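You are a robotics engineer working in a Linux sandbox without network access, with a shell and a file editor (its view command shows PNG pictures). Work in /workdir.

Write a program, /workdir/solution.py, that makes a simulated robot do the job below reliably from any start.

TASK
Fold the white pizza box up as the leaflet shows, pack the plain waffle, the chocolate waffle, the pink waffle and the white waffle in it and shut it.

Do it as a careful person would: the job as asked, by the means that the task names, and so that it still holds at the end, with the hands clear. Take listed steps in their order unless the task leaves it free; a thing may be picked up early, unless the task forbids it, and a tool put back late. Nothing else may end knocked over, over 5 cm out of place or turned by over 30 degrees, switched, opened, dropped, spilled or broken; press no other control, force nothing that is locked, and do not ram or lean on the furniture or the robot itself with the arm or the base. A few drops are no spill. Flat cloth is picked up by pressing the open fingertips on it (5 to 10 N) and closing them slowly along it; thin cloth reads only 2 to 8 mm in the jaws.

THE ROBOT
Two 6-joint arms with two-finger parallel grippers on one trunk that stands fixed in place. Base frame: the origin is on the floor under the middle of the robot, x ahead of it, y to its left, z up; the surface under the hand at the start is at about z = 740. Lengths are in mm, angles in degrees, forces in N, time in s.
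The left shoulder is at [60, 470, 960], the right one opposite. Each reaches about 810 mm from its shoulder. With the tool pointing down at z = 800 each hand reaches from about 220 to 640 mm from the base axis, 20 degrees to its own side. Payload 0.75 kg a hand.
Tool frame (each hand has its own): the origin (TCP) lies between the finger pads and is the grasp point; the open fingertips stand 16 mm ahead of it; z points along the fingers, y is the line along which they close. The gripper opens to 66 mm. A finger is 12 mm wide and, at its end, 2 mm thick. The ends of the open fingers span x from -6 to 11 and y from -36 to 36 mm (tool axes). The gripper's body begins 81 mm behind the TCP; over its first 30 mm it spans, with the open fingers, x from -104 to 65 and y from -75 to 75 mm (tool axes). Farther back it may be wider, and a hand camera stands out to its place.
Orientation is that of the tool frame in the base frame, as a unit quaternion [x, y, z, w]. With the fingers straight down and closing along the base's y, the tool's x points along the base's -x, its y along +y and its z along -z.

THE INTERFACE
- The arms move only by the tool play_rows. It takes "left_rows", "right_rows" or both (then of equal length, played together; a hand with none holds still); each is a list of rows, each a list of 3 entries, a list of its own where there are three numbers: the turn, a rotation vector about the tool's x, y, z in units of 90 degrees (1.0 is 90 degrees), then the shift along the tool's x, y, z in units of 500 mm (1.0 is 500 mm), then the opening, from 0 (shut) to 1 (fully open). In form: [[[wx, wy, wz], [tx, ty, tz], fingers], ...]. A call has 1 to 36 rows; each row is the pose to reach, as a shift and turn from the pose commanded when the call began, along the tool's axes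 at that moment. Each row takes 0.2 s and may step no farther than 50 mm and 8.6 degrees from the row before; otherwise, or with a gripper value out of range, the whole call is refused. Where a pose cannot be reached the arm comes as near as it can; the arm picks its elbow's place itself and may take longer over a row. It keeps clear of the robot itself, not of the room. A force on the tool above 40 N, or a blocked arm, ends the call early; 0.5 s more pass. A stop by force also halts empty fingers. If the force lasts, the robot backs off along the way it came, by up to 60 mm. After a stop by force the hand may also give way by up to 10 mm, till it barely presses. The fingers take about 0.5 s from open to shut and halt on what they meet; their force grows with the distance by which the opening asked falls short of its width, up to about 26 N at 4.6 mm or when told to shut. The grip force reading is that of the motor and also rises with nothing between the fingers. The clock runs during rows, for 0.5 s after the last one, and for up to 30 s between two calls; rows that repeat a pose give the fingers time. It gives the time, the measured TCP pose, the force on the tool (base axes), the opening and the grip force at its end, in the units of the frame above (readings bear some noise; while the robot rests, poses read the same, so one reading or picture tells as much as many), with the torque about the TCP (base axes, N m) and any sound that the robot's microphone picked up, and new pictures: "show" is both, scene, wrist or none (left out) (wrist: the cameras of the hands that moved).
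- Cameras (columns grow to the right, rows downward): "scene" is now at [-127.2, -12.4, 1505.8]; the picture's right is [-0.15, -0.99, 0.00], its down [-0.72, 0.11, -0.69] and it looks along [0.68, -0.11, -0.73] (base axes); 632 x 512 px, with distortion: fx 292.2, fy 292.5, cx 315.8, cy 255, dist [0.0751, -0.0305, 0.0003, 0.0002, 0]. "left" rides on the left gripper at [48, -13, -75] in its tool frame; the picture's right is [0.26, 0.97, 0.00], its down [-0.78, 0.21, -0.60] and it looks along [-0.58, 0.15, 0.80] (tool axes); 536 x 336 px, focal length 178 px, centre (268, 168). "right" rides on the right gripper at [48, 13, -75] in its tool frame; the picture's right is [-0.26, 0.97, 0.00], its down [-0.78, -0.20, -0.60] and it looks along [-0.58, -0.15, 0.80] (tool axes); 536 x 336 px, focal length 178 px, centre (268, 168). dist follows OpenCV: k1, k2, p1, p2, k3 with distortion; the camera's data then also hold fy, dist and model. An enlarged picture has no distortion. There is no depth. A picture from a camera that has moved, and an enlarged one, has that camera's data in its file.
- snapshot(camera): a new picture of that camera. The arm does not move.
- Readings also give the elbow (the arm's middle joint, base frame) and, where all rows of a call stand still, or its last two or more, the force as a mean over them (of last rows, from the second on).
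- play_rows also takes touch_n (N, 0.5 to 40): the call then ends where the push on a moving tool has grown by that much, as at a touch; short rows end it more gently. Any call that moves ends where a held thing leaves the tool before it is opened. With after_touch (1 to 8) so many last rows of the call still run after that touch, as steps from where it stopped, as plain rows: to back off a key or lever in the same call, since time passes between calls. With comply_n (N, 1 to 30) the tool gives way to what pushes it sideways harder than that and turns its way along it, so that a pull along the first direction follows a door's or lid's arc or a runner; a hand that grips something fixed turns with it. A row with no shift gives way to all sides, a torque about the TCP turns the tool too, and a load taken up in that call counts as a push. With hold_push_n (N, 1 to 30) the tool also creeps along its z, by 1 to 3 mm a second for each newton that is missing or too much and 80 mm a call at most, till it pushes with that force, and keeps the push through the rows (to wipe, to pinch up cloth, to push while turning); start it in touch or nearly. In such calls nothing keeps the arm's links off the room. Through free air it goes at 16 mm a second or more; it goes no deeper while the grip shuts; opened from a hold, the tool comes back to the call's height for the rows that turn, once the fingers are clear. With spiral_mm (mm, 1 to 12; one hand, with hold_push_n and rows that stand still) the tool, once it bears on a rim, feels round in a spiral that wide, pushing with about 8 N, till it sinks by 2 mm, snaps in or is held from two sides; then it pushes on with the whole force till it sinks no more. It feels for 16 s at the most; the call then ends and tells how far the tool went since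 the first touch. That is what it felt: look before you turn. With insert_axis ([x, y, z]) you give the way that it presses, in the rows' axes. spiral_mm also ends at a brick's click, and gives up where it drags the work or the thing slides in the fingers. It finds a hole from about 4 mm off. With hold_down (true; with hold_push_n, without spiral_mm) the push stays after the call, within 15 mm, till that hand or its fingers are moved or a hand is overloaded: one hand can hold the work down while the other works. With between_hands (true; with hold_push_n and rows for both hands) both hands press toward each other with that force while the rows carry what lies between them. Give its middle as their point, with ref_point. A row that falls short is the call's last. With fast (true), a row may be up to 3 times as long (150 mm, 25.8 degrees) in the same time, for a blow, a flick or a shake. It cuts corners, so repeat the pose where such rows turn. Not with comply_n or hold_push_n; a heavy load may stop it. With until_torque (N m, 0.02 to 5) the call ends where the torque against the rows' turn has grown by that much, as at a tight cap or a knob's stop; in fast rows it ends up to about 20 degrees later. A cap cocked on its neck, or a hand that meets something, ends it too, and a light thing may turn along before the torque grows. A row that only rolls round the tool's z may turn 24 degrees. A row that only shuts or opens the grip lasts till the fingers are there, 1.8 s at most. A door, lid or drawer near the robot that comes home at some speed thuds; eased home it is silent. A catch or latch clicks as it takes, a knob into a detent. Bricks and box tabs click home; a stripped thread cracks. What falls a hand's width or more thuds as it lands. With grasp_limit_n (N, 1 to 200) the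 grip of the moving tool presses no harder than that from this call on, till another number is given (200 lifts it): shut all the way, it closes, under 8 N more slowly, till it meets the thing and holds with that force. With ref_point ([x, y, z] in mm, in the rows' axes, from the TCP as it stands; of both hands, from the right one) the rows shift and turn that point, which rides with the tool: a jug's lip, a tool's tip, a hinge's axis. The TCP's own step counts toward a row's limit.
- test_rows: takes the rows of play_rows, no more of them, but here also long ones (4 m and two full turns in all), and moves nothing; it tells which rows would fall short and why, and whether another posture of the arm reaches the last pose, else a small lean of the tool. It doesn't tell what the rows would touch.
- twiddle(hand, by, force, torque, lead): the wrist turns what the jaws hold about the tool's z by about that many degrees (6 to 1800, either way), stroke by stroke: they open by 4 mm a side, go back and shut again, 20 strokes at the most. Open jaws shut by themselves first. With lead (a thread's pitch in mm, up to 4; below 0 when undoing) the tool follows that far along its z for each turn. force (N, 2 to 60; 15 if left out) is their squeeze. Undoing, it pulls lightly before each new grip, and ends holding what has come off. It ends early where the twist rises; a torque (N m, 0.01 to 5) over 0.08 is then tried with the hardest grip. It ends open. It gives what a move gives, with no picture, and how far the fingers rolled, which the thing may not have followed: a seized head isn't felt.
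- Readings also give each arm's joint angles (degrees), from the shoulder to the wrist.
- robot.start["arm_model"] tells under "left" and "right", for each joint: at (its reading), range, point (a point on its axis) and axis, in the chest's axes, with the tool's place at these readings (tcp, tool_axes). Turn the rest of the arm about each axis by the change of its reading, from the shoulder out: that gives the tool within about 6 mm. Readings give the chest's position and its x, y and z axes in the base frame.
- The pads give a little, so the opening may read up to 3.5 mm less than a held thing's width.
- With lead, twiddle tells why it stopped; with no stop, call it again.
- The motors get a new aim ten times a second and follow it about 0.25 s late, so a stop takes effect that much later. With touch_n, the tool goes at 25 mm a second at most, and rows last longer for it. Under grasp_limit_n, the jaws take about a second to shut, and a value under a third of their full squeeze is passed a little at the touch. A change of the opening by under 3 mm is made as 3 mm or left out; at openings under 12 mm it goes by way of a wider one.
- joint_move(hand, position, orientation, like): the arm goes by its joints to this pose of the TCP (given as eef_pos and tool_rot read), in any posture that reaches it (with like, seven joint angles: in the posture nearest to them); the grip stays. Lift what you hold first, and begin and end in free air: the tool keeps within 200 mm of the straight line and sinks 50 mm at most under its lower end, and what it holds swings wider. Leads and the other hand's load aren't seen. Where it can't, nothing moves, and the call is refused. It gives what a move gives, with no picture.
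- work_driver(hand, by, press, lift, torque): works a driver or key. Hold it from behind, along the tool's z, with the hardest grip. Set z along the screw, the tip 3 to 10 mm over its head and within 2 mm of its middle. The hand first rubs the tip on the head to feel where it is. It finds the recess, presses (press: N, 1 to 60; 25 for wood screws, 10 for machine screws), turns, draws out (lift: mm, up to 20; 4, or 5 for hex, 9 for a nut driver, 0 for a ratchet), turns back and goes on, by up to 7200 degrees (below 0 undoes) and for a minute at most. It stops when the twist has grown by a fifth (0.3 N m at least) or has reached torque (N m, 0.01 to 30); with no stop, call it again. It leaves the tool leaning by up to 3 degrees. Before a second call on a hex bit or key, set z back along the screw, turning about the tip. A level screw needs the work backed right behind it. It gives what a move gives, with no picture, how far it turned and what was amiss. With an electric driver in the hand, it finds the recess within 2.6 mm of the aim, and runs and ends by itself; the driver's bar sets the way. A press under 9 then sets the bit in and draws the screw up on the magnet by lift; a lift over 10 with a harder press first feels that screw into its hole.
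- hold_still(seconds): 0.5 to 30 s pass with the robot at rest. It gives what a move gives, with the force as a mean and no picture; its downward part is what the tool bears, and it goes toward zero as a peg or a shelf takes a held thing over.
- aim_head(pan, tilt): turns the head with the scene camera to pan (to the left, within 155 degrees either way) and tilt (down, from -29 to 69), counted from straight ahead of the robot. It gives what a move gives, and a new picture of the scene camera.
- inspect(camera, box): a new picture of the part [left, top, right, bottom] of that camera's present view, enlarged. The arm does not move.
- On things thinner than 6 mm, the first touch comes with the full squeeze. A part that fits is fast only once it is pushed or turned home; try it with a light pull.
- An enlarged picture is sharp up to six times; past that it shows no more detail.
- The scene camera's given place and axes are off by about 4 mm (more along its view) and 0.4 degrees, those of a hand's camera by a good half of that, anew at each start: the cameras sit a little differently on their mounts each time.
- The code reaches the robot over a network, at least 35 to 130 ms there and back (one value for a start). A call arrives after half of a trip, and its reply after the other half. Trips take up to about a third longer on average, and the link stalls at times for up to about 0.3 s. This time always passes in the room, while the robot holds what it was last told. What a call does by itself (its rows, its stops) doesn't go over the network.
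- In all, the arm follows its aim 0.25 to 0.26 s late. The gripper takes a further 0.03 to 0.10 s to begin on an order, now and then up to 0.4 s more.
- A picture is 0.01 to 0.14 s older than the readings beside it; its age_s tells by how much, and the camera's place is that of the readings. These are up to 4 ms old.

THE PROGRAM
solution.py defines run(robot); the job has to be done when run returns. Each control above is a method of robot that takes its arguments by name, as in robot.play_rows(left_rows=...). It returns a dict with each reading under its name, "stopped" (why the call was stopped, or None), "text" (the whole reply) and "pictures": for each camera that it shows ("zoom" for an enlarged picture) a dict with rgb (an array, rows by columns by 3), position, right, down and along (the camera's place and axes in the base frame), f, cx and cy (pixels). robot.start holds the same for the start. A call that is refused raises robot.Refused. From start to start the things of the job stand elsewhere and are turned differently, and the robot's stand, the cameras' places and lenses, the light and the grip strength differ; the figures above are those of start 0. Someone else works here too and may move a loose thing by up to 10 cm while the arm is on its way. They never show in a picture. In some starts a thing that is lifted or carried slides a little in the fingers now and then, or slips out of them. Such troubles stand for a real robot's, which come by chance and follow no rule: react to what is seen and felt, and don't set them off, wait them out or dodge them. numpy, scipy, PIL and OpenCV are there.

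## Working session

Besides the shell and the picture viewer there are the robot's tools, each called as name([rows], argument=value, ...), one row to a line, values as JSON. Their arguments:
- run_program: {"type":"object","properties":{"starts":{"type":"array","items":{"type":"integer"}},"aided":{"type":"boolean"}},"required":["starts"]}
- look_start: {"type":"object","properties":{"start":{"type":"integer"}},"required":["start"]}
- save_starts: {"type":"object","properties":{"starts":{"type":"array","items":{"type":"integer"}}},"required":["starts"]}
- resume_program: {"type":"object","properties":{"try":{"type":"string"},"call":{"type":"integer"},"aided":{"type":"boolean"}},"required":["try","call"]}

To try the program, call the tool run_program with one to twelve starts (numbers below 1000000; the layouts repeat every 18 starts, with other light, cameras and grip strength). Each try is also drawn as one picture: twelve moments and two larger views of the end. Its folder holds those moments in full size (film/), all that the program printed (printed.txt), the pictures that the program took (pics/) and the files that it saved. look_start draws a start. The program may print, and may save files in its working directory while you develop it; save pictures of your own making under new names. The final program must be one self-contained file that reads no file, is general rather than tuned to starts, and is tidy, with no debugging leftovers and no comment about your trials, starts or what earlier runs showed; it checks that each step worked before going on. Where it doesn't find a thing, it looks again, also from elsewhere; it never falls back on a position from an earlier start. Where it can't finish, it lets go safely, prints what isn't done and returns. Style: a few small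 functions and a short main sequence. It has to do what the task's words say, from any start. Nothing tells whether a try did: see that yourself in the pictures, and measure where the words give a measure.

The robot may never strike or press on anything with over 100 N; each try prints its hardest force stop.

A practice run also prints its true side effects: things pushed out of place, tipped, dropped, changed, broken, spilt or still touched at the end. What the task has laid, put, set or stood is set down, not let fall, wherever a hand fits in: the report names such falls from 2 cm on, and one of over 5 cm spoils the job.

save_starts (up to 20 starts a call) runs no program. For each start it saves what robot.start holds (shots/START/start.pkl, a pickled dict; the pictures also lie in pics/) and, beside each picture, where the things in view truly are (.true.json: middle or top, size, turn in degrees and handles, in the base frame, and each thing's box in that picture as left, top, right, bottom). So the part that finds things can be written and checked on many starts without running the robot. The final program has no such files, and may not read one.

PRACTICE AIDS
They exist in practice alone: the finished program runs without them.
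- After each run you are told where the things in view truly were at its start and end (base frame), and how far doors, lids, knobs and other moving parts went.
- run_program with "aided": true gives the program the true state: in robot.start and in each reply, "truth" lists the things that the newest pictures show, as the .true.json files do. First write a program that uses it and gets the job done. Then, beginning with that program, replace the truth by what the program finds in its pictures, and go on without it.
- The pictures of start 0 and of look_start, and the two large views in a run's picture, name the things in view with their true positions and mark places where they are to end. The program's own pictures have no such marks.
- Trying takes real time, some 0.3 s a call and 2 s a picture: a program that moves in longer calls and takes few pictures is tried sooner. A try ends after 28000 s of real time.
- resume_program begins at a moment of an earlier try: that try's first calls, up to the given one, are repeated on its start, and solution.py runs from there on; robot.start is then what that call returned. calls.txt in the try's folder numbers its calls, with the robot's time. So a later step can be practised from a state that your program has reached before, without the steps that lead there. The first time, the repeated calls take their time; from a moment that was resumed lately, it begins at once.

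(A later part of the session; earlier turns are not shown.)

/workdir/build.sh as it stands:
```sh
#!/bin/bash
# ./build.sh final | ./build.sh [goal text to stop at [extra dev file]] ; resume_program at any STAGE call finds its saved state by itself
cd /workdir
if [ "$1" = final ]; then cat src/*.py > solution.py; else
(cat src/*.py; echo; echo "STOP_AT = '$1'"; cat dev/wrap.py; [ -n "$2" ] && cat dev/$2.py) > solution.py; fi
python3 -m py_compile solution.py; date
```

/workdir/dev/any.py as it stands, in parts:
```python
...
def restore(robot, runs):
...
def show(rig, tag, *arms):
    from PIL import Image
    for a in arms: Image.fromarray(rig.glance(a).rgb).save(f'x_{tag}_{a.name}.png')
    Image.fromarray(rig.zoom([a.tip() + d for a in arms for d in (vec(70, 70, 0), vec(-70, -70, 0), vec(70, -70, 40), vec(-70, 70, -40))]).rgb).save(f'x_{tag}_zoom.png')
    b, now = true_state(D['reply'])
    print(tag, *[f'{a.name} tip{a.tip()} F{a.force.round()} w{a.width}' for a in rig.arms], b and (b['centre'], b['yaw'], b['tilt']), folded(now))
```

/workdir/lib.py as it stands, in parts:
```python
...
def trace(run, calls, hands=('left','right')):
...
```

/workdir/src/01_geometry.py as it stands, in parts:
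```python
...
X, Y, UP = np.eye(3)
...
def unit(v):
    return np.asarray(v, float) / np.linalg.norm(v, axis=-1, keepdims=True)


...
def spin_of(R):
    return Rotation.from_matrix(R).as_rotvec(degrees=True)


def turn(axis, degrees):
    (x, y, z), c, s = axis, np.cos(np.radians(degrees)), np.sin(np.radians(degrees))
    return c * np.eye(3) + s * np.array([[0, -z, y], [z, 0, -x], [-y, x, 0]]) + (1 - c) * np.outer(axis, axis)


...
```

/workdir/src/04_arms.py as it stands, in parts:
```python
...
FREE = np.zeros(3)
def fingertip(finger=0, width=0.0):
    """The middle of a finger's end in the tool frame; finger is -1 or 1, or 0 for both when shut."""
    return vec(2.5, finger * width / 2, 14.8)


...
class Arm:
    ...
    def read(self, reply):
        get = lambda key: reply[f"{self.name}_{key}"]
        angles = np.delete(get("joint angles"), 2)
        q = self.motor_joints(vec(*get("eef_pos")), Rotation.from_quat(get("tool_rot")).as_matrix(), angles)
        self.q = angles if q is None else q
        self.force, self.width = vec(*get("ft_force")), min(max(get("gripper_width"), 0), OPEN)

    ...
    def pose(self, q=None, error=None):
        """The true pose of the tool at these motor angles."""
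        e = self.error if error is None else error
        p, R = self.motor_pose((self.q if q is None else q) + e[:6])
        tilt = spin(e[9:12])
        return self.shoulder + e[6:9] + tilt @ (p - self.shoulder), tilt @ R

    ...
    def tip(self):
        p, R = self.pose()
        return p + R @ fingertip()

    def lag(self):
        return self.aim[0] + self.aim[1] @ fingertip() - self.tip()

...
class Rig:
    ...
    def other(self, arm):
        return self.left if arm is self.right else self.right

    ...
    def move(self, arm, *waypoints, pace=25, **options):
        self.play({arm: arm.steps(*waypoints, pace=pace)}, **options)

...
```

```bash
cd /workdir; cat src/07_*.py; cat dev/any.py dev/x1.py dev/wrap.py
```

```text
# ---------------------------------------------------------------- choosing how a hand comes at its work

HAND = np.array([(0, 52, -97, 24), (0, -52, -97, 24), (0, 0, -105, 38), (-72, 0, -100, 34),
                 (46, 0, -92, 22), (-30, 0, -140, 40), (0, 0, -150, 40), (0, 0, -200, 42)], float)
SLANTS = [vec(x, y, 1) for x, y in product(np.tan(np.radians(np.arange(-44, 45, 11))), repeat=2) if np.hypot(x, y) < 1.1]


def bulk(arm, q, p, R, width=0, push=None):
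    """The hand and the forearm as balls (x, y, z, radius)."""
    upper = turn(UP, arm.side * q[0]) @ turn(Y, q[1])
    elbow, wrist = arm.shoulder + upper @ vec(60, 0, 300), p - 200 * R[:, 2]
    hand = np.vstack([HAND, (0, width / 2, -55, 28), (0, -width / 2, -55, 28)])
    forearm = [(*(wrist + t * (elbow - wrist)), 40) for t in (0.2, 0.4, 0.6)]
    return np.vstack([np.column_stack([p + hand[:, :3] @ R.T, hand[:, 3]]), forearm])


def bulk_along(arm, poses):
    return np.vstack([bulk(arm, arm.joints(*pose[:2]), *pose[:2]) for pose in poses])


def gap(balls, others):
    return (np.linalg.norm(balls[:, None, :3] - others[:, :3], axis=2) - balls[:, 3:] - others[:, 3]).min()


def awkwardness(arm, poses, card=None, other=None, room=18):
    """How hard the poses are on the arm, and how near they bring it to the robot, the table, the card and the other arm."""
    joints = [arm.joints(p, R) for p, R, *_ in poses]
    if any(q is None for q in joints):
        return np.inf
    low, high = np.min(joints, 0), np.abs(joints).max(0)
    balls = np.vstack([bulk(arm, q, *pose[:2]) for pose, q in zip(poses, joints)])
    asked = np.vstack([bulk(arm, q, *arm.motor_pose(q), *pose[2:]) for pose, q in zip(poses, joints)])
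    spare = (np.linalg.norm(np.maximum(asked[:, [0, 2]] - PLATFORM, 0), axis=1) - asked[:, 3]).min() - room - arm.caution
    height = balls[:, 2] - balls[:, 3] - TABLE
    wanting = [3 * (22 - low[4]), 62 - low[2], high[5] - 130, high[3] - 90, high[4] - 105,
               -4 * spare, -20 * (spare + 8), 4 * (15 - height.min())]
    if card is not None:
        offsets = (balls[:, None, :3] - card) ** 2
        astray = offsets[..., :2].sum(2).min(1) > 60 ** 2    # beside the box other things may lie
        wanting += [3 * (8 - (np.sqrt(offsets.sum(2).min(1)) - balls[:, 3]).min()), 3 * (40 - height[astray].min(initial=40))]
    if other is not None:
        wanting.append(2 * (35 - gap(balls, other)))
    return np.maximum(wanting, 0).sum()


def cheapest(options):
    """Of options (cost, ...), the one that costs least."""
    return min(options, key=lambda option: option[0])


def feasible(option):
    if option[0] > 200:
        raise Trouble("there is no way for the hand to get there")
    return option[1:]


def easiest(choices, cost):
    return feasible(cheapest((cost(*choice), *choice) for choice in choices))


def tip_at(point, R):
    """The pose with the shut fingertips at a point, or as low as they come over the card there."""
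    return vec(*point[:2], max(point[2], TABLE + CARD + droop(R))) - R @ fingertip(), R


def approach(arm, box, points, behind=None, other=None, room=18):
    """The cost and the poses of the shut hand along points, leaning by the vectors `behind` (degrees) if it can."""
    card, each = box.rims(), np.arange(len(points))
    keys = np.unique(np.linspace(0, each[-1], 4).round().astype(int))

    def cost(k, slant, closing):
        upright = 0.25 * np.degrees(np.arccos(unit(slant)[2]))
        back = 0 if behind is None else sum(max(0, np.linalg.norm(b) - np.degrees(np.arctan(slant @ unit(b))))
                                           for b in behind[k] if b.any())
        return upright + back + awkwardness(arm, [tip_at(points[k], attitude(-slant, closing))], card, other, room)

    def course(closing):
        chosen = np.array([min(SLANTS, key=lambda slant: cost(k, slant, closing)) for k in keys])
        slants = np.column_stack([np.interp(each, keys, part) for part in chosen.T])
        return (max(cost(k, slants[k], closing) for k in each),
                [tip_at(point, attitude(-slant, closing)) for point, slant in zip(points, slants)])
    return cheapest(course(box.way(d, None)) for d in (X, -X, Y, -Y))


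def pin(arm, box, points, other):
    """The cost and the pose of pressing shut fingertips on one of these points, out of the other arm's way."""
    options = [approach(arm, box, [point], other=other, room=36) for point in points]
    return cheapest((cost + 3 * k, poses[0]) for k, (cost, poses) in enumerate(options))

# ======== resume at any call of the listed runs
def restore(robot, runs):
    import glob
    J = np.r_[robot.start['left_joint angles'], robot.start['right_joint angles']]
    best = min(((np.abs(np.r_[n[4]['left_joint angles'], n[4]['right_joint angles']] - J).max() + 0.01 * abs(n[4]['t'] - robot.start['t']), run, n)
                for run in runs for n in pickle.load(open(f'/workdir/runs/{run}/num.pkl', 'rb')) if 'left_joint angles' in n[4]), key=lambda x: x[0])
    _, run, n = best; print('restored', run, n[0], round(best[0], 2))
    S = max((S for S in (pickle.load(open(f, 'rb')) for f in glob.glob(f'/workdir/runs/{run}/st[0-9]*.pkl')) if S['calls'] <= n[0]), key=lambda S: S['calls'])
    class Stand:
        start = pickle.load(open('/workdir/shots/16/start.pkl', 'rb'))
        def __getattr__(self, k): return getattr(robot, k)
    rig = Rig(Stand()); rig.__dict__.update(S['rig']); rig.scene.__dict__.update(S['scene']); D['calls'] = n[0]; D['waffles'] = S['waffles']
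    later = next(m for m in pickle.load(open(f'/workdir/runs/{run}/num.pkl', 'rb')) if m[0] == n[0] + 1)
    for a, s in zip(rig.arms, S['arms']):
        a.mount = s[3]; _, a.error, a.aim, a.told = later[3][a.name]; a.read(n[4])
    return rig, Box(S['pose'], **S['folds']), run
def show(rig, tag, *arms):
    from PIL import Image
    for a in arms: Image.fromarray(rig.glance(a).rgb).save(f'x_{tag}_{a.name}.png')
    Image.fromarray(rig.zoom([a.tip() + d for a in arms for d in (vec(70, 70, 0), vec(-70, -70, 0), vec(70, -70, 40), vec(-70, 70, -40))]).rgb).save(f'x_{tag}_zoom.png')
    b, now = true_state(D['reply'])
    print(tag, *[f'{a.name} tip{a.tip()} F{a.force.round()} w{a.width}' for a in rig.arms], b and (b['centre'], b['yaw'], b['tilt']), folded(now))
exec(open('/workdir/dev/any.py').read())
def run(robot):
    rig, box, name = restore(robot, ['074_start119', '074_start121'])
    arm = rig.left if '119' in name else rig.right
    print('axes', arm.pose()[1].T.round(2).tolist())
    show(rig, 'a', arm)
    for tag, act in (('b', lambda: rig.grip(arm, 14)), ('c', lambda: rig.move(arm, (arm.aim[0] - 20 * arm.aim[1][:, 2],), pace=5)), ('d', lambda: rig.move(arm, (arm.aim[0] + 30 * UP,), pace=8))):
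        try: act()
        except Trouble as e: print('T', str(e)[:70])
        show(rig, tag, arm)


# ======== DEBUG WRAPPER
import pickle, sys, traceback, time
np.set_printoptions(precision=1, suppress=True, linewidth=220)
TR = open('trace.txt', 'w'); D = dict(calls=0, t=0, depth=0, stage=0, reply={}, skip=None, known={}); NUM = []
def say(*a, out=False):
    print(*a, file=TR, flush=True)
    if out: print(*a)
NAMES = {'front wall': 'front', 'wall top': 'ledge', 'inner wall': 'liner', 'back wall': 'back', 'right lid wing': 'right wing', 'left lid wing': 'left wing', 'lid flap': 'flap'}
def short(k): return ''.join(w[0] for w in k.split()) if ' ' in k else k
def folded(folds, least=1.5): return ' '.join(f"{short(k)}={v:.0f}" for k, v in folds.items() if abs(v) > least)
def true_state(r):
    T = {t['name'].replace('white pizza box', '').strip(): t for t in r.get('truth', []) if 'pizza' in t['name']}
    return T.get(''), {NAMES.get(k, k): t['now'] for k, t in T.items() if 'now' in t}
_call = Rig.call
def _logged(self, control, **a):
    f = sys._getframe(1); who = []
    while f and len(who) < 2:
        if f.f_code.co_name not in ('play', 'move', 'jump', 'grip', 'zoom', 'glance', '<lambda>', 'w', 'face', '_logged'): who.append(f.f_code.co_name)
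        f = f.f_back
    try: r = _call(self, control, **a)
    except Trouble as e:
        say('   REFUSED', control, who, e); raise
    D['calls'] += 1; D['reply'] = r; D['t'] = r.get('t', D['t']); D['who'] = who
    NUM.append((D['calls'], control, who, {m.name: (m.q, m.error.copy(), m.aim, m.told) for m in self.arms}, {k: v for k, v in r.items() if k not in ('pictures', 'text', 'truth')}))
    b, now = true_state(r) if r.get('pictures') else (None, {})
    changed = ' '.join(f'{short(k)}={v:.0f}' for k, v in now.items() if abs(D['known'].get(k, 0) - v) > 1.5); D['known'].update(now)
    moved = [m for m in self.arms if m.name + '_rows' in a or a.get('hand') == m.name]
    say(f"      #{D['calls']} {D['t']:.0f}s {control[:5]} {'<'.join(who)}", *[f"{m.name[0].upper()} tip{m.tip()} F{m.force.round()} w{m.width}" for m in moved], 'TRUE ' + changed if changed else '')
    if r.get('stopped'): say(f"   STOP #{D['calls']} {who}", r['stopped'][:110])
    for line in r.get('text', '').split('\n'):
        if 'heard' in line or 'out of reach' in line: say(f"   TEXT #{D['calls']} {who}", line[:200])
    return r
Rig.call = _logged
_feasible = feasible
def feasible(o):
    say('    cost', sys._getframe(1).f_code.co_name, sys._getframe(2).f_code.co_name, round(min(o[0], 999)), [c.name if isinstance(c, Arm) else c if np.isscalar(c) else '.' for c in o[1:]])
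    return _feasible(o)
_sighting = sighting
def sighting(rig, box, guesses, shift, yaw):
    seen, share = _sighting(rig, box, guesses, shift, yaw); b, now = true_state(D['reply'])
    off = folded({k: seen.folds[k] - v for k, v in now.items() if k in seen.folds}, 4)
    if b: off = f"{vec(*(seen.pose[:2] - b['centre'][:2]), wrap(seen.pose[2] - b['yaw']))} {off}"
    say(f"  LOOK #{D['calls']} {'wide ' if shift > 50 else ''}{share:.2f} {seen.pose} {folded(seen.folds)} | off {off}")
    return seen, share
_let_go = let_go
def let_go(rig):
    e = sys.exc_info()[1]
    if e: say('  TROUBLE', type(e).__name__, str(e)[:120], '@', '>'.join(f.name for f in traceback.extract_tb(e.__traceback__)[1:] if f.name not in ('<lambda>', 'w'))[:90])
    _let_go(rig)
def mark(r): return (round(float(r.get('t', D['t'])), 2), [round(float(v), 2) for v in r['pictures']['zoom']['position']] if 'zoom' in r.get('pictures', {}) else None)
def save(rig, box):
    pickle.dump(dict(pose=box.pose, folds=box.folds, rig={k: getattr(rig, k) for k in ('head_error', 'white', 'clicks', 'ceiling')}, mark=mark(D['reply']),
                     scene={k: v for k, v in rig.scene.__dict__.items() if k not in ('rgb', 'light', 'paleness')},
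                     arms=[(a.error, a.told, a.aim, a.mount, a.q, a.width) for a in rig.arms], calls=D['calls'], waffles=D.get('waffles')), open(f"st{D['calls']}.pkl", 'wb'))
_achieve = achieve
def achieve(rig, box, goal, done, act, guesses=(), tries=4):
    n = [0]
    def w(tried):
        n[0] += 1; save(rig, box)
        say(f"STAGE {D['depth']}_{tried} call {D['calls']} t={D['t']:.0f} {goal}")
        if STOP_AT and STOP_AT in goal: raise SystemExit
        act(tried)
    D['depth'] += 1
    try: _achieve(rig, box, goal, done, w, guesses, tries)
    finally:
        D['depth'] -= 1
        if n[0] > 1: D.setdefault('retries', []).append(f"{' '.join(goal.replace('the ', '').split()[:4])} x{n[0]}")
_find = find_waffles
def find_waffles(rig):
    if D['skip']: D['skip'] = None; return D['waffles']
    found = _find(rig); D.setdefault('waffles', found); say('  WAFFLES', found); return found
_sight = sight_waffle
def sight_waffle(rig, arm, pose, *rest):
    seen = _sight(rig, arm, pose, *rest); say('    sight', seen and (seen[0] - pose, seen[1])); return seen
_set_up, _run = set_up, run
def set_up(rig):
    S = D['skip']
    if not S: return _set_up(rig)
    rig.__dict__.update(S['rig']); rig.scene.__dict__.update(S['scene']); D['calls'] = S['calls']; D['waffles'] = S['waffles']
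    for a, s in zip(rig.arms, S['arms']): a.error, a.told, a.aim, a.mount, a.q, a.width = s
    return Box(S['pose'], **S['folds'] | {k: 90 for k in PANELS if 'ear' in k and rig.clicks})
def run(robot):
    stand = robot
    if 'scene' not in robot.start['pictures']:
        import glob
        D['reply'] = robot.start
        m = mark(robot.start); q0 = Arm.__new__(Arm); J = np.r_[robot.start['left_joint angles'], robot.start['right_joint angles']][[0, 1, 3, 4, 5, 6, 7, 8, 10, 11, 12, 13]]
        far = lambda S: 0.1 * min(abs(S['mark'][0] - m[0]), 1) + (10 * np.abs(np.subtract(S['mark'][1], m[1])).max() if m[1] and S['mark'][1] else 0) + np.abs(np.r_[S['arms'][0][4], S['arms'][1][4]] - J).max()
        D['skip'] = min((S for S in (pickle.load(open(f, 'rb')) for f in sorted(glob.glob('/workdir/runs/*/st[0-9]*.pkl'))[::-1] if '_' not in f.split('/')[-1]) if 'mark' in S), key=far)
        print('resumed', m, D['skip']['mark'], D['skip']['calls'], round(far(D['skip']), 1))
        assert far(D['skip']) < 1.5
        class Stand:
            start = pickle.load(open('/workdir/shots/16/start.pkl', 'rb'))
            def __getattr__(self, k): return getattr(robot, k)
        stand = Stand()
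    try: _run(stand)
    except SystemExit: pass
    finally:
        pickle.dump(NUM, open('num.pkl', 'wb')); say(f"END t={D['t']:.0f} calls={D['calls']} retries={D.get('retries')}", out=True)
```

```bash
cd /workdir; grep -n "" runs/074_start119/trace.txt | awk -F: '{print}' | grep -E "#(24[0-9]|25[0-9]|26[0-5]) |STAGE.*ear|TROUBLE|STOP" | cut -c1-230 | head -60; echo; grep -E "#(39[0-9]|40[0-9]|41[0-9]|42[0-2]) " runs/074_start121/trace.txt | cut -c1-230; ls runs/075* runs/076*
```

```text
78:   STOP #68 ['pinch_up', 'act'] stopped in row 10 (left hand): the force on the tool passed its limit at 40 N (the readings are from after the
79:  TROUBLE Trouble stopped in row 10 (left hand): the force on the tool passed its limit at 40 N (the readings are from after the stop); th @ act>pinch_up>move>play>check
201:STAGE 1_0 call 170 t=326 fold the left front ear
231:STAGE 1_0 call 197 t=373 fold the left back ear
261:STAGE 1_0 call 224 t=421 fold the right front ear
281:      #240 454s play_ press<sweep R tip[434.1  90.7 745.1] F[ 8. 10. 16.] w0.0 
282:      #241 454s play_ press<sweep R tip[434.1  90.5 745.1] F[ 1.  6. 24.] w0.0 
283:      #242 456s joint come_down<sweep L tip[257.8 308.8 873.2] F[1. 0. 3.] w32.1 
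284:      #243 459s play_ come_down<sweep L tip[283.  260.1 756.2] F[ 1. -1.  2.] w0.0 
285:      #244 460s play_ come_down<sweep L tip[287.  258.7 749.1] F[-2.  2.  3.] w0.0 
286:      #245 461s play_ sweep<act L tip[286.7 263.3 748.9] F[ 4. -3. -4.] w0.0 
287:      #246 462s play_ carry<sweep L tip[302.5 274.8 750.2] F[ 3. -2. -3.] w0.0 
288:      #247 464s play_ carry<sweep L tip[326.1 275.9 754.2] F[-3.  2.  0.] w0.0 
289:      #248 465s play_ carry<sweep L tip[341.7 273.5 760.8] F[-7.  3.  1.] w0.0 
290:      #249 466s play_ carry<sweep L tip[353.8 265.5 765.8] F[-13.   9.   5.] w0.0 
291:      #250 467s play_ carry<sweep L tip[367.7 252.3 770.7] F[-14.  13.   7.] w0.0 
292:      #251 468s play_ carry<sweep L tip[377.9 250.2 769.8] F[-15.  23.  11.] w0.0 
293:      #252 472s play_ carry<sweep L tip[329.9 264.9 770.3] F[12. 11. 28.] w0.0 
294:  TROUBLE Trouble the card has jammed @ act>sweep>carry
295:      #253 473s play_ let_go<let_go L tip[330.1 264.6 770.3] F[ 2. -3. -6.] w0.0 
296:      #254 474s play_ let_go<let_go L tip[325.  263.1 796. ] F[  9. -11. -18.] w0.0 
297:      #255 478s play_ rise<let_go L tip[296.4 285.2 885.9] F[-4.  3. -0.] w0.0 
298:   STOP #255 ['rise', 'let_go'] stopped in row 14 (left hand): the force on the tool passed its limit at 40 N (the readings are from after the
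299:      #256 478s play_ let_go<let_go R tip[381.  128.9 761.9] F[2. 2. 1.] w0.0 
300:      #257 480s play_ let_go<let_go R tip[384.7 105.1 777. ] F[ 7.  8. -4.] w0.0 
301:      #258 483s play_ rise<let_go R tip[365.1  54.1 887.4] F[ 6.  6. -2.] w0.0 
302:      #259 484s joint park<let_go L tip[288.5 399.1 990.3] F[ 0. -1. -4.] w0.0 
303:      #260 486s joint park<let_go R tip[ 292.8 -397.2  996.3] F[4. 1. 1.] w0.0 
304:      #261 486s inspe sighting<sighting 
305:  LOOK #261 0.11 [433.4 139.5 178.6] rs=85 rfe=24 rbe=3 ls=85 lfe=91 lbe=74 | off 
306:      #262 486s inspe sighting<sighting 
307:  LOOK #262 0.14 [428.9 128.  180. ] rs=84 rfe=10 ls=77 lfe=86 lbe=74 | off 
308:      #263 489s aim_h look<achieve 
309:      #264 489s inspe sighting<sighting 
310:  LOOK #264 wide 0.24 [348.3 114.8 181.8] rs=85 rfe=-43 rbe=-5 ls=94 lfe=87 lbe=74 | off 
311:      #265 489s inspe sighting<sighting 
312:  LOOK #265 0.20 [347.7 126.1 181.8] rs=84 rfe=-51 rbe=-5 ls=95 lfe=90 lbe=71 | off 
323:  TROUBLE Trouble the box cannot be made out @ fold_tray>fold_in>achieve>achieve>look

      #390 724s play_ carry<roll_over L tip[437.  186.1 780.8] F[-3.  2.  5.] w38.8 
      #391 726s play_ carry<roll_over L tip[433.5 183.5 775. ] F[-4.  2.  5.] w32.9 
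      #392 727s play_ carry<roll_over L tip[433.1 184.  767.3] F[-2.  1.  5.] w30.2 
      #393 729s play_ carry<roll_over L tip[433.2 186.1 761.3] F[-1.  1.  3.] w23.8 
   STOP #393 ['carry', 'roll_over'] stopped in row 3 (left hand): the held thing left the tool; the commanded pose is now the measured one
      #394 730s play_ regain<carry L tip[431.7 186.1 757.7] F[0. 1. 6.] w23.4 R tip[417.1  76.6 746.7] F[ 7. 11. 21.] w0.0 
      #395 731s play_ carry<roll_over L tip[432.  186.1 757.3] F[-7.  4. 16.] w22.2 
      #396 733s play_ carry<roll_over L tip[432.1 186.  757.2] F[-6.  3. 21.] w22.2 
      #397 735s play_ roll_over<act L tip[432.  187.8 757.6] F[ 2. -3.  4.] w18.4 
      #398 737s play_ regain<roll_over L tip[432.1 189.9 757.3] F[-8.  5. 10.] w12.5 R tip[417.3  75.9 746.6] F[ 4.  7. 21.] w0.0 
      #399 738s play_ regain<roll_over L tip[431.5 192.  753.7] F[ 1. -2. -0.] w8.2 R tip[416.8  75.4 746.7] F[ 2.  3. 23.] w0.0 
      #400 742s play_ rise<roll_over R tip[396.3  25.6 889.9] F[ 6.  7. -1.] w0.0 
      #401 744s joint click_tabs<act R tip[366.9 -47.3 918.6] F[ 6.  6. -2.] w0.0 
      #402 745s joint come_down<click_tabs R tip[312.1 129.1 909.8] F[-2. -7.  1.] w0.0 
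      #403 748s play_ come_down<click_tabs R tip[326.8 189.1 815.1] F[-1.  0.  1.] w0.0 
      #404 749s play_ come_down<click_tabs R tip[325.9 188.7 805.1] F[-0. -3.  3.] w0.0 
      #405 751s play_ click_tabs<act R tip[327.2 187.9 802.4] F[-0.  1.  2.] w0.0 
      #406 752s play_ click_tabs<act R tip[328.  188.8 798.9] F[ -3. -10.   3.] w0.0 
      #407 753s play_ click_tabs<act R tip[327.4 189.8 797.2] F[ 1.  3. 10.] w0.0 
      #408 754s play_ click_tabs<act R tip[327.4 189.2 796.5] F[ 3.  9. 14.] w0.0 
      #409 756s play_ click_tabs<act L tip[432.7 192.6 755.2] F[ 2. -2. -2.] w11.2 
      #410 757s play_ click_tabs<act L tip[432.7 192.5 755.2] F[ 3. -3.  0.] w8.2 
   TEXT #410 ['click_tabs', 'act'] heard: click, click
      #411 759s play_ click_tabs<act R tip[327.1 186.5 796.5] F[ 4.  9. -9.] w0.0 
      #412 761s play_ rise<click_tabs R tip[323.8 178.7 797.5] F[ -4. -11.   1.] w0.0 
   STOP #412 ['rise', 'click_tabs'] stopped in row 7 (right hand): the force on the tool passed its limit at 40 N (the readings are from after the
      #413 761s play_ let_go<let_go L tip[428.6 185.5 756. ] F[-0. -0.  2.] w8.4 
      #414 762s play_ let_go<let_go L tip[429.4 186.5 755.1] F[ 2. -3.  0.] w22.2 
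      #415 764s play_ let_go<let_go L tip[429.7 187.  755.1] F[ 0. -0. -0.] w65.9 
      #416 765s play_ let_go<let_go L tip[429.3 186.5 784. ] F[ 0. -1. -4.] w65.9 
      #417 768s play_ rise<let_go L tip[395.7 230.2 893.9] F[ 5. -4. -1.] w65.9 
      #418 769s play_ let_go<let_go R tip[324.5 180.  798.4] F[-2. -6.  1.] w0.0 
      #419 770s play_ let_go<let_go R tip[314.2 165.  814.6] F[ 3. 12. -3.] w0.0 
      #420 773s play_ rise<let_go R tip[300.  112.5 925.7] F[ 4.  9. -2.] w0.0 
      #421 775s joint park<let_go L tip[292.7 398.1 996. ] F[ 4. -2. -0.] w65.9 
      #422 777s joint park<let_go R tip[ 292.2 -398.4  997. ] F[3. 1. 2.] w0.0 
runs/075_start119:
calls.txt
film
film.png
pics
printed.txt
solution.py
trace.txt
x_a_left.png
x_a_zoom.png
x_b_left.png
x_b_zoom.png
x_c_left.png
x_c_zoom.png
x_d_left.png
x_d_zoom.png

runs/076_start121:
calls.txt
film
film.png
pics
printed.txt
solution.py
trace.txt
x_a_right.png
x_a_zoom.png
x_b_right.png
x_b_zoom.png
x_c_right.png
x_c_zoom.png
x_d_right.png
x_d_zoom.png
```

```bash
cd /workdir; cat > dev/x2.py <<'EOF'
exec(open('/workdir/dev/any.py').read())
import glob
def run(robot):
    rig, box, name = restore(robot, ['074_start119', '074_start121'])
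    arm = rig.left if '119' in name else rig.right; other = rig.other(arm)
    k0 = len(glob.glob('/workdir/runs/0[789]?_start121')) - 3
    p, R = arm.pose(); tip = arm.tip(); print('k0', k0, 'axes', R.T.round(2).tolist(), tip)
    rig.move(other, (None, None, 0, -8 * UP), ())
    out = unit(UP - R[:, 2])
    def about(axis, deg):
        S = turn(axis, deg) @ R
        return tip - S @ fingertip(), S, 0, 10 * out
    M = [('roll+', [about(R[:, 2], 30)]), ('roll-', [about(R[:, 2], -30)]), ('x+', [about(R[:, 0], 20)]), ('x-', [about(R[:, 0], -20)]),
         ('y+', [about(R[:, 1], 20)]), ('y-', [about(R[:, 1], -20)]), ('along-', [(p - 10 * X, R, 0, -20 * X)]), ('along+', [(p + 10 * X, R, 0, 20 * X)]),
         ('across-', [(p - 10 * Y, R, 0, -15 * Y)]), ('across+', [(p + 10 * Y, R, 0, 15 * Y)])]
    for tag, way in M[ORDER[k0]:]:
        try:
            rig.move(arm, *way, (), pace=5); a = f'F{arm.force.round()} lag{arm.lag()} turnlag{spin_of(arm.pose()[1].T @ arm.aim[1])} o{other.tip()}'
            rig.move(arm, (p, R, 0, FREE), (p + 18 * out,), (), pace=5)
            free = np.linalg.norm(arm.lag()) < 3
            print(tag, a, '| pull', arm.force.round(), arm.lag(), other.tip(), other.force.round(), 'FREE' * int(free))
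            if free: break
            rig.move(arm, (p, R, 0, FREE), pace=5)
        except Trouble as e: print(tag, 'T', str(e)[:70])
    show(rig, 'e', arm)
ORDER = {0: 0}
EOF
./build.sh '' x2; ls -d runs/*_start121
```

```text
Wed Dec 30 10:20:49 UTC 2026
runs/074_start121
runs/076_start121
```

resume_program(try="074_start121", call=412, aided=true)

```text
start 121: the program ran to its end; ended at 797 s after 22 calls; force stops 1, the hardest at 40 N; side effects: waffle box front is still touched; waffle box inner is still touched; picture: runs/077_start121/film.png
truly, at the start (base frame, mm): white pizza box middle [462.0, 124.0, 741.0], turned 141.0 degrees; plain waffle middle [616.0, -270.0, 760.0], turned 96.0 degrees; white pizza box inside top [461.0, 123.0, 743.0], turned 141.0 degrees; chocolate waffle middle [532.0, -275.0, 760.0], turned 89.0 degrees; pink waffle middle [448.0, -279.0, 760.0], turned 95.0 degrees; white waffle middle [364.0, -284.0, 760.0], turned 91.0 degrees; small valve middle [360.0, -395.0, 778.0], turned -90.0 degrees; power valve middle [450.0, -403.0, 792.0], turned -90.0 degrees; small valve middle [360.0, -445.0, 778.0], turned -90.0 degrees; white pizza box back wall middle [396.0, 43.0, 741.0], turned to -0.0 degrees (shut 90.0, open 0.0); power valve middle [515.0, -403.0, 792.0], turned -90.0 degrees; white pizza box right back ear middle [294.0, 127.0, 741.0], turned to 0.0 degrees (shut 90.0, open 0.0); small valve block middle [360.0, -445.0, 748.0], turned -90.0 degrees; waffle board middle [490.0, -277.0, 745.0], turned 93.0 degrees; small valve middle [450.0, -468.0, 778.0], turned -90.0 degrees; small valve middle [360.0, -495.0, 778.0], turned -90.0 degrees
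truly, at the end (base frame, mm): white pizza box middle [408.0, 113.0, 742.0], turned -176.0 degrees; plain waffle middle [616.0, -270.0, 760.0], turned 96.0 degrees; white pizza box inside top [408.0, 111.0, 743.0], turned -176.0 degrees; chocolate waffle middle [532.0, -275.0, 760.0], turned 89.0 degrees; pink waffle middle [448.0, -279.0, 760.0], turned 95.0 degrees; white waffle middle [364.0, -284.0, 760.0], turned 91.0 degrees; white pizza box inner wall middle [403.0, 185.0, 768.0], turned to 99.8 degrees (shut 90.0, open 0.0); white pizza box front wall middle [403.0, 192.0, 767.0], turned to 89.9 degrees (shut 90.0, open 0.0); white pizza box wall top middle [403.0, 188.0, 792.0], turned to 80.7 degrees (shut 90.0, open 0.0); white pizza box right front ear middle [326.0, 183.0, 767.0], turned to 89.6 degrees (shut 90.0, open 0.0); white pizza box right side middle [301.0, 106.0, 767.0], turned to 89.5 degrees (shut 90.0, open 0.0); white pizza box left side middle [515.0, 120.0, 767.0], turned to 88.8 degrees (shut 90.0, open 0.0); white pizza box left back ear middle [492.0, 41.0, 767.0], turned to 87.1 degrees (shut 90.0, open 0.0); white pizza box back wall middle [415.0, 9.0, 742.0], turned to -0.0 degrees (shut 90.0, open 0.0); ball castor middle [382.0, 418.0, 753.0], turned -90.0 degrees; side brush middle [496.0, 439.0, 747.0], turned -90.0 degrees
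truly, parts that move: white pizza box back wall turns from 90 (shut) to 0 (open) degrees: -0 at the start, -0.1 to 0.1 on the way, -0 at the end; white pizza box right back ear turns from 90 (shut) to 0 (open) degrees: 0 at the start, 0 to 0 on the way, 0 at the end; white pizza box inner wall turns from 90 (shut) to 0 (open) degrees: 100.1 at the start, 99.8 to 100.1 on the way, 99.8 at the end; white pizza box front wall turns from 90 (shut) to 0 (open) degrees: 90 at the start, 89.7 to 90 on the way, 89.9 at the end; white pizza box wall top turns from 90 (shut) to 0 (open) degrees: 80.4 at the start, 80.4 to 80.7 on the way, 80.7 at the end; white pizza box right side turns from 90 (shut) to 0 (open) degrees: 89.5 at the start, 89.5 to 89.5 on the way, 89.5 at the end; white pizza box left side turns from 90 (shut) to 0 (open) degrees: 88.8 at the start, 88.8 to 88.8 on the way, 88.8 at the end; white pizza box left back ear turns from 90 (shut) to 0 (open) degrees: 87.1 at the start, 87.1 to 87.1 on the way, 87.1 at the end
restored 074_start121 412 0.0
k0 0 axes [[-0.82, 0.58, -0.03], [0.42, 0.63, 0.65], [0.39, 0.52, -0.76]] [323.8 178.7 797.5]
roll+ F[ 1.  4. -4.] lag[  0.7  -8.3 -13.6] turnlag[ 1.4 -1.3  0.2] o[428.2 185.5 754.8] | pull [ 4. 11. -3.] [-0.3 -0.7  6.3] [428.1 185.6 754.8] [ 1. -1. 15.] 
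roll- F[ 1.  5. -3.] lag[  1.   -7.  -13.3] turnlag[1.7 0.5 0. ] o[428.1 185.6 754.8] | pull [ 3. 12. -3.] [-0.3  0.3  6.3] [428.1 185.7 754.8] [ 2. -2. 14.] 
x+ T the right arm cannot reach [322. 172. 811.]
x- T the right arm cannot reach [319. 168. 806.]
y+ F[1. 2. 0.] lag[ -2.6  -9.2 -14.4] turnlag[ 2.2 -0.3 -0. ] o[428.1 185.7 754.7] | pull [ 4. 12. -3.] [-0.9  0.4  4.6] [428.1 185.7 754.7] [ 1. -2. 14.] 
y- T the right arm cannot reach [316. 173. 809.]
along- T a pose is out of reach
along+ F[-4. -9.  2.] lag[-76.2  32.1 -13.7] turnlag[ 1.1  5.1 -2.5] o[427.9 185.8 754.7] | pull [ 3. 13. -3.] [ 6.5 -2.2 -7.6] [427.8 185.6 754.6] [ 0. -2. 15.] 
across- F[ 4. 11. -4.] lag[-19.8  17.    6.6] turnlag[-1.8  1.9 -1.2] o[427.9 185.5 754.6] | pull [ 4. 11. -4.] [ 4.5 -2.3 -8. ] [427.8 185.6 754.6] [ 1. -1. 14.] 
across+ F[ -3. -13.   1.] lag[ 29.7 -18.4 -20.9] turnlag[ 2.3 -3.1  0.7] o[427.8 185.6 754.6] | pull [ 3. 10. -4.] [ 3.6 -2.3 -6.5] [427.8 185.6 754.6] [ 0. -1. 15.] 
e left tip[427.8 185.6 754.5] F[ 2. -2. 14.] w8.2 right tip[318.9 180.6 803.9] F[-4. -9.  2.] w0.0 ([408.0, 113.0, 742.0], -176.0, 0) liner=100 front=90 ledge=81 rfe=90 rs=90 ls=89 lbe=87
```

```bash
cd /workdir; cat > dev/x2.py <<'EOF'
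exec(open('/workdir/dev/any.py').read())
import glob
def run(robot):
    rig, box, name = restore(robot, ['074_start119', '074_start121'])
    arm = rig.left if '119' in name else rig.right; other = rig.other(arm)
    p, R = arm.pose(); tip = arm.tip()
    rig.move(other, (None, None, 0, -8 * UP), ())
    out = unit(UP - R[:, 2])
    def about(axis, deg):
        S = turn(axis, deg) @ R
        return tip - S @ fingertip(), S, 0, 10 * out
    for deg in (0, 0, -10, 10, -20, 20, -30, 30):
        try:
            rig.move(arm, about(R[:, 2], deg), (), pace=5)
            free = arm.lag() @ out < -9
            print(deg, f'F{arm.force.round()} lag{arm.lag()} turnlag{spin_of(arm.pose()[1].T @ arm.aim[1])} o{other.tip()} {other.force.round()}', 'FREE' * int(free))
            if free: break
        except Trouble as e: print(deg, 'T', str(e)[:70])
EOF
./build.sh '' x2; cat q.py; cat > ears.py <<'EOF'
import re, glob, numpy as np, sys
np.set_printoptions(linewidth=200)
rows = []
for f in sorted(glob.glob('runs/07[234]_*/trace.txt')):
    L = open(f).read().split('\n'); cur = None
    for i, l in enumerate(L):
        if l.startswith('STAGE') and ' fold the ' in l:
            cur = dict(run=f.split('/')[1], goal=l.split('fold the ')[1], tried=l.split()[1], F=[], trouble=''); rows.append(cur)
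        elif l.startswith('STAGE') and 'fold the' not in l and 'move the box' not in l and 'off the table' not in l: cur = None
        elif cur and 'carry<sweep' in l:
            m = re.search(r'F\[([^\]]*)\]', l); cur['F'].append([float(v) for v in m.group(1).split()])
        elif cur and 'TROUBLE' in l: cur['trouble'] = l[10:50]
for kind in ('ear', 'side', 'wing', 'flap', 'front'):
    R = [r for r in rows if r['goal'].split()[-1] == kind and r['F']]
    ok = [r for r in R if not r['trouble']]
    mx = np.array([np.hypot(*np.array(r['F'])[:, :2].T).max() for r in ok])
    if len(ok): print(kind, len(R), 'ok', len(ok), 'max force pct 50/90/97/100', np.percentile(mx, [50, 90, 97, 100]).round(1))
    for r in R:
        h = np.hypot(*np.array(r['F'])[:, :2].T)
        if r['trouble'] or (kind == 'ear' and h.max() > 13): print('  ', r['run'], r['goal'], r['tried'], h.round().astype(int), r['trouble'][8:30])
EOF
python3 ears.py
```

```text
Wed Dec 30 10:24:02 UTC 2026
import pickle,glob,sys,numpy as np
exec(''.join(open(f).read() for f in sorted(glob.glob('/workdir/src/*.py'))))
np.set_printoptions(precision=1,suppress=True,linewidth=200)
start=pickle.load(open('/workdir/shots/16/start.pkl','rb'))
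def states(run):
    return sorted((pickle.load(open(f,'rb')) for f in glob.glob(f'/workdir/runs/{run}/st*.pkl')),key=lambda s:s['calls'])
def boxes(run):
    import re
    LONG={(''.join(w[0] for w in k.split()) if ' ' in k else k):k for k in PANELS}
    return [(int(m.group(1)),Box(vec(*map(float,m.group(3).split())),**{LONG[a]:float(b) for a,b in (x.split('=') for x in m.group(4).split())})) for m in (re.match(r'  LOOK #(\d+) (?:wide )?(\S+) \[(.*?)\] (.*)\|',l) for l in open(f'/workdir/runs/{run}/trace.txt')) if m]
def calls(run):
    S=boxes(run); A={n:Arm(n,start) for n in ('left','right')}
    for k,c,who,arms,r in pickle.load(open(f'/workdir/runs/{run}/num.pkl','rb')):
        for n,a in A.items(): a.q,a.error,a.aim,a.told=arms[n]; a.width=r.get(n+'_gripper_width',a.width); a.force=vec(*r.get(n+'_ft_force',a.force))
        s=[b for c_,b in S if c_<k]
        yield k,c,who,A,r,(s[-1] if s else None)
def local(b,p): return turn(UP,b.pose[2]).T@(p-vec(*b.pose[:2],TABLE))
ear 153 ok 141 max force pct 50/90/97/100 [ 9.2 11.4 12.  14.2]
   072_start73 left front ear 1_0 [ 5  1 11 20 21 31  6] the card has jammed @ 
   072_start76 right front ear 1_0 [ 0  6  7 17 22  4] the card has jammed @ 
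   072_start86 right front ear 1_0 [ 4  4  8 18 20 30  3] the card has jammed @ 
   073_start90 right front ear 1_0 [ 4  4  7 15 21 27  4] the card has jammed @ 
   073_start91 left front ear 1_0 [ 5  3  6  5  6 18 25  5] the card has jammed @ 
   073_start92 right front ear 1_0 [ 6  0  5 14  6  6  6  6  5  0] 
   073_start93 right front ear 1_0 [ 4  4 10 16 20  1  4] stopped in row 3 (left
   073_start96 right front ear 1_0 [ 5  4  6 14 21  5] the card has jammed @ 
   074_start114 right front ear 1_0 [ 4  4  5 16 23  4] the card has jammed @ 
   074_start117 right front ear 1_0 [ 5  3  9 15 16 25  4] the card has jammed @ 
   074_start119 right front ear 1_0 [ 4  4  8 16 19 27 16] the box cannot be made
   074_start121 right front ear 1_0 [ 5  2  8 14 23  5] the card has jammed @ 
   074_start158 right front ear 1_0 [ 1  5  8 16 20 25  4] the card has jammed @ 
side 75 ok 69 max force pct 50/90/97/100 [12.6 15.7 18.4 19.2]
   072_start79 right side 1_0 [ 5  4 12  9 10  6  3] there is no way for th
   072_start80 right side 1_0 [ 9  4  7  7  7 12  7] stopped in row 10 (lef
   073_start87 right side 1_0 [15 13 10 12  5  5  5] there is no way for th
   073_start89 right side 1_0 [ 6 11 11  9  4  9 16] stopped in row 9 (left
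   073_start96 right side 1_0 [ 9  4  8  9  8 14 11] stopped in row 4 (left
   074_start116 right side 1_0 [ 9  3  8  9  7 12  9] stopped in row 9 (left
wing 69 ok 69 max force pct 50/90/97/100 [13.3 15.2 15.7 16.1]
flap 34 ok 34 max force pct 50/90/97/100 [10.8 13.4 13.9 14.3]
```

resume_program(try="074_start121", call=412)

```text
start 121: the program ran to its end; ended at 774 s after 8 calls; force stops 1, the hardest at 40 N; side effects: waffle box front is still touched; waffle box inner is still touched; picture: runs/078_start121/film.png
truly, at the start (base frame, mm): white pizza box middle [462.0, 124.0, 741.0], turned 141.0 degrees; plain waffle middle [616.0, -270.0, 760.0], turned 96.0 degrees; white pizza box inside top [461.0, 123.0, 743.0], turned 141.0 degrees; chocolate waffle middle [532.0, -275.0, 760.0], turned 89.0 degrees; pink waffle middle [448.0, -279.0, 760.0], turned 95.0 degrees; white waffle middle [364.0, -284.0, 760.0], turned 91.0 degrees; small valve middle [360.0, -395.0, 778.0], turned -90.0 degrees; power valve middle [450.0, -403.0, 792.0], turned -90.0 degrees; small valve middle [360.0, -445.0, 778.0], turned -90.0 degrees; white pizza box back wall middle [396.0, 43.0, 741.0], turned to -0.0 degrees (shut 90.0, open 0.0); power valve middle [515.0, -403.0, 792.0], turned -90.0 degrees; white pizza box right back ear middle [294.0, 127.0, 741.0], turned to 0.0 degrees (shut 90.0, open 0.0); small valve block middle [360.0, -445.0, 748.0], turned -90.0 degrees; waffle board middle [490.0, -277.0, 745.0], turned 93.0 degrees; small valve middle [450.0, -468.0, 778.0], turned -90.0 degrees; small valve middle [360.0, -495.0, 778.0], turned -90.0 degrees
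truly, at the end (base frame, mm): white pizza box middle [407.0, 114.0, 742.0], turned -177.0 degrees; plain waffle middle [616.0, -270.0, 760.0], turned 96.0 degrees; white pizza box inside top [407.0, 113.0, 743.0], turned -177.0 degrees; chocolate waffle middle [532.0, -275.0, 760.0], turned 89.0 degrees; pink waffle middle [448.0, -279.0, 760.0], turned 95.0 degrees; white waffle middle [364.0, -284.0, 760.0], turned 91.0 degrees; white pizza box inner wall middle [403.0, 187.0, 768.0], turned to 100.0 degrees (shut 90.0, open 0.0); white pizza box front wall middle [403.0, 193.0, 767.0], turned to 90.0 degrees (shut 90.0, open 0.0); white pizza box wall top middle [403.0, 190.0, 792.0], turned to 80.5 degrees (shut 90.0, open 0.0); white pizza box right side middle [300.0, 109.0, 767.0], turned to 89.5 degrees (shut 90.0, open 0.0); white pizza box left side middle [513.0, 120.0, 767.0], turned to 88.8 degrees (shut 90.0, open 0.0); white pizza box right back ear middle [332.0, 35.0, 767.0], turned to 90.3 degrees (shut 90.0, open 0.0); white pizza box left back ear middle [489.0, 41.0, 767.0], turned to 87.1 degrees (shut 90.0, open 0.0); white pizza box back wall middle [412.0, 10.0, 742.0], turned to -0.0 degrees (shut 90.0, open 0.0); ball castor middle [382.0, 418.0, 753.0], turned -90.0 degrees; side brush middle [496.0, 439.0, 747.0], turned -90.0 degrees
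truly, parts that move: white pizza box back wall turns from 90 (shut) to 0 (open) degrees: -0 at the start, -0.1 to 0.1 on the way, -0 at the end; white pizza box right back ear turns from 90 (shut) to 0 (open) degrees: 0 at the start, 0 to 90.3 on the way, 90.3 at the end; white pizza box inner wall turns from 90 (shut) to 0 (open) degrees: 100.1 at the start, 100 to 100.1 on the way, 100 at the end; white pizza box front wall turns from 90 (shut) to 0 (open) degrees: 90 at the start, 89.6 to 90 on the way, 90 at the end; white pizza box wall top turns from 90 (shut) to 0 (open) degrees: 80.4 at the start, 80.4 to 80.5 on the way, 80.5 at the end; white pizza box right side turns from 90 (shut) to 0 (open) degrees: 89.5 at the start, 89.5 to 89.5 on the way, 89.5 at the end; white pizza box left side turns from 90 (shut) to 0 (open) degrees: 88.8 at the start, 88.8 to 88.8 on the way, 88.8 at the end; white pizza box left back ear turns from 90 (shut) to 0 (open) degrees: 87.1 at the start, 87.1 to 87.1 on the way, 87.1 at the end
restored 074_start121 412 0.0
0 F[  1.   1. -12.] lag[ 0.3 -0.7  1.5] turnlag[ 0.1  0.  -0.1] o[428.2 185.6 755. ] [ 1. -1. 17.] 
0 F[  2.   2. -13.] lag[ 0.1 -0.9  1.2] turnlag[ 0.1 -0.  -0. ] o[428.1 185.7 755.2] [ 1. -1. 17.] 
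-10 F[  2.   4. -10.] lag[ 0.2 -0.8  1. ] turnlag[ 0.1  0.2 -2.4] o[428.2 185.7 755.3] [ 0. -1. 17.] 
10 F[ 6. 16. -9.] lag[ 0.1 -2.5  0.1] turnlag[ 0.6 -0.4  0.2] o[428.1 186.1 755.4] [ 1. -1. 14.] 
-20 F[-2. -5. -6.] lag[ 0.7 -0.3 -0.4] turnlag[-0.1  0.2 -1.6] o[428.  185.3 755.8] [-0. -1. 16.] 
20 F[ 1.  4. -4.] lag[  2.1  -6.9 -10.5] turnlag[ 1.2 -1.   0.4] o[427.5 187.4 754.7] [ 1. -1. 14.] 
-30 F[ -4. -10.   2.] lag[  2.2  -8.5 -12.5] turnlag[ 1.6  0.3 -0. ] o[427.6 187.4 754.6] [ 0. -1. 15.] FREE
```

```bash
cd /workdir; cat > ears2.py <<'EOF'
import re, glob, numpy as np, sys
for f in sorted(glob.glob('runs/07[234]_*/trace.txt')):
    L = open(f).read().split('\n'); look = ''; out = None
    rows = []
    for i, l in enumerate(L):
        if l.startswith('  LOOK'): look = l
        if l.startswith('STAGE') and 'front ear' in l: out = dict(goal=l.split('fold the ')[1][0] + l.split()[1][-1], F=[], tr=''); rows.append(out)
        elif l.startswith('STAGE') and 'move the box' not in l: out = None
        elif out is not None and 'cost sweep' in l:
            out['look'] = re.sub(r'  LOOK #\d+ \S+ ', '', look); out['arm'] = l.split("['")[1][0].upper() + l.split()[3]
        elif out is not None and 'carry<sweep' in l:
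            m = re.search(r'F\[([^\]]*)\]', l); out['F'].append(int(np.hypot(*[float(v) for v in m.group(1).split()][:2])))
        elif out is not None and 'TROUBLE' in l: out['tr'] = 'JAM'
    for r in rows:
        if 'look' not in r: continue
        s = r['goal'][0]; m = dict(re.findall(r'(\w+)=(-?\d+)', r['look'].split('|')[0]))
        print(f.split('/')[1][2:].replace('_start', '_'), r['goal'], r['arm'], r['look'].split(']')[0][1:].split()[::2], 's', m.get(s + 's'), 'e', m.get(s + 'fe', 0), m.get(s + 'be', 0), r['F'][2:6], r['tr'])
EOF
python3 ears2.py | sed "s/'//g" | sort -k2,2 -k3.1,3.1 | column -c 220
```

```text
bash: column: command not found
```

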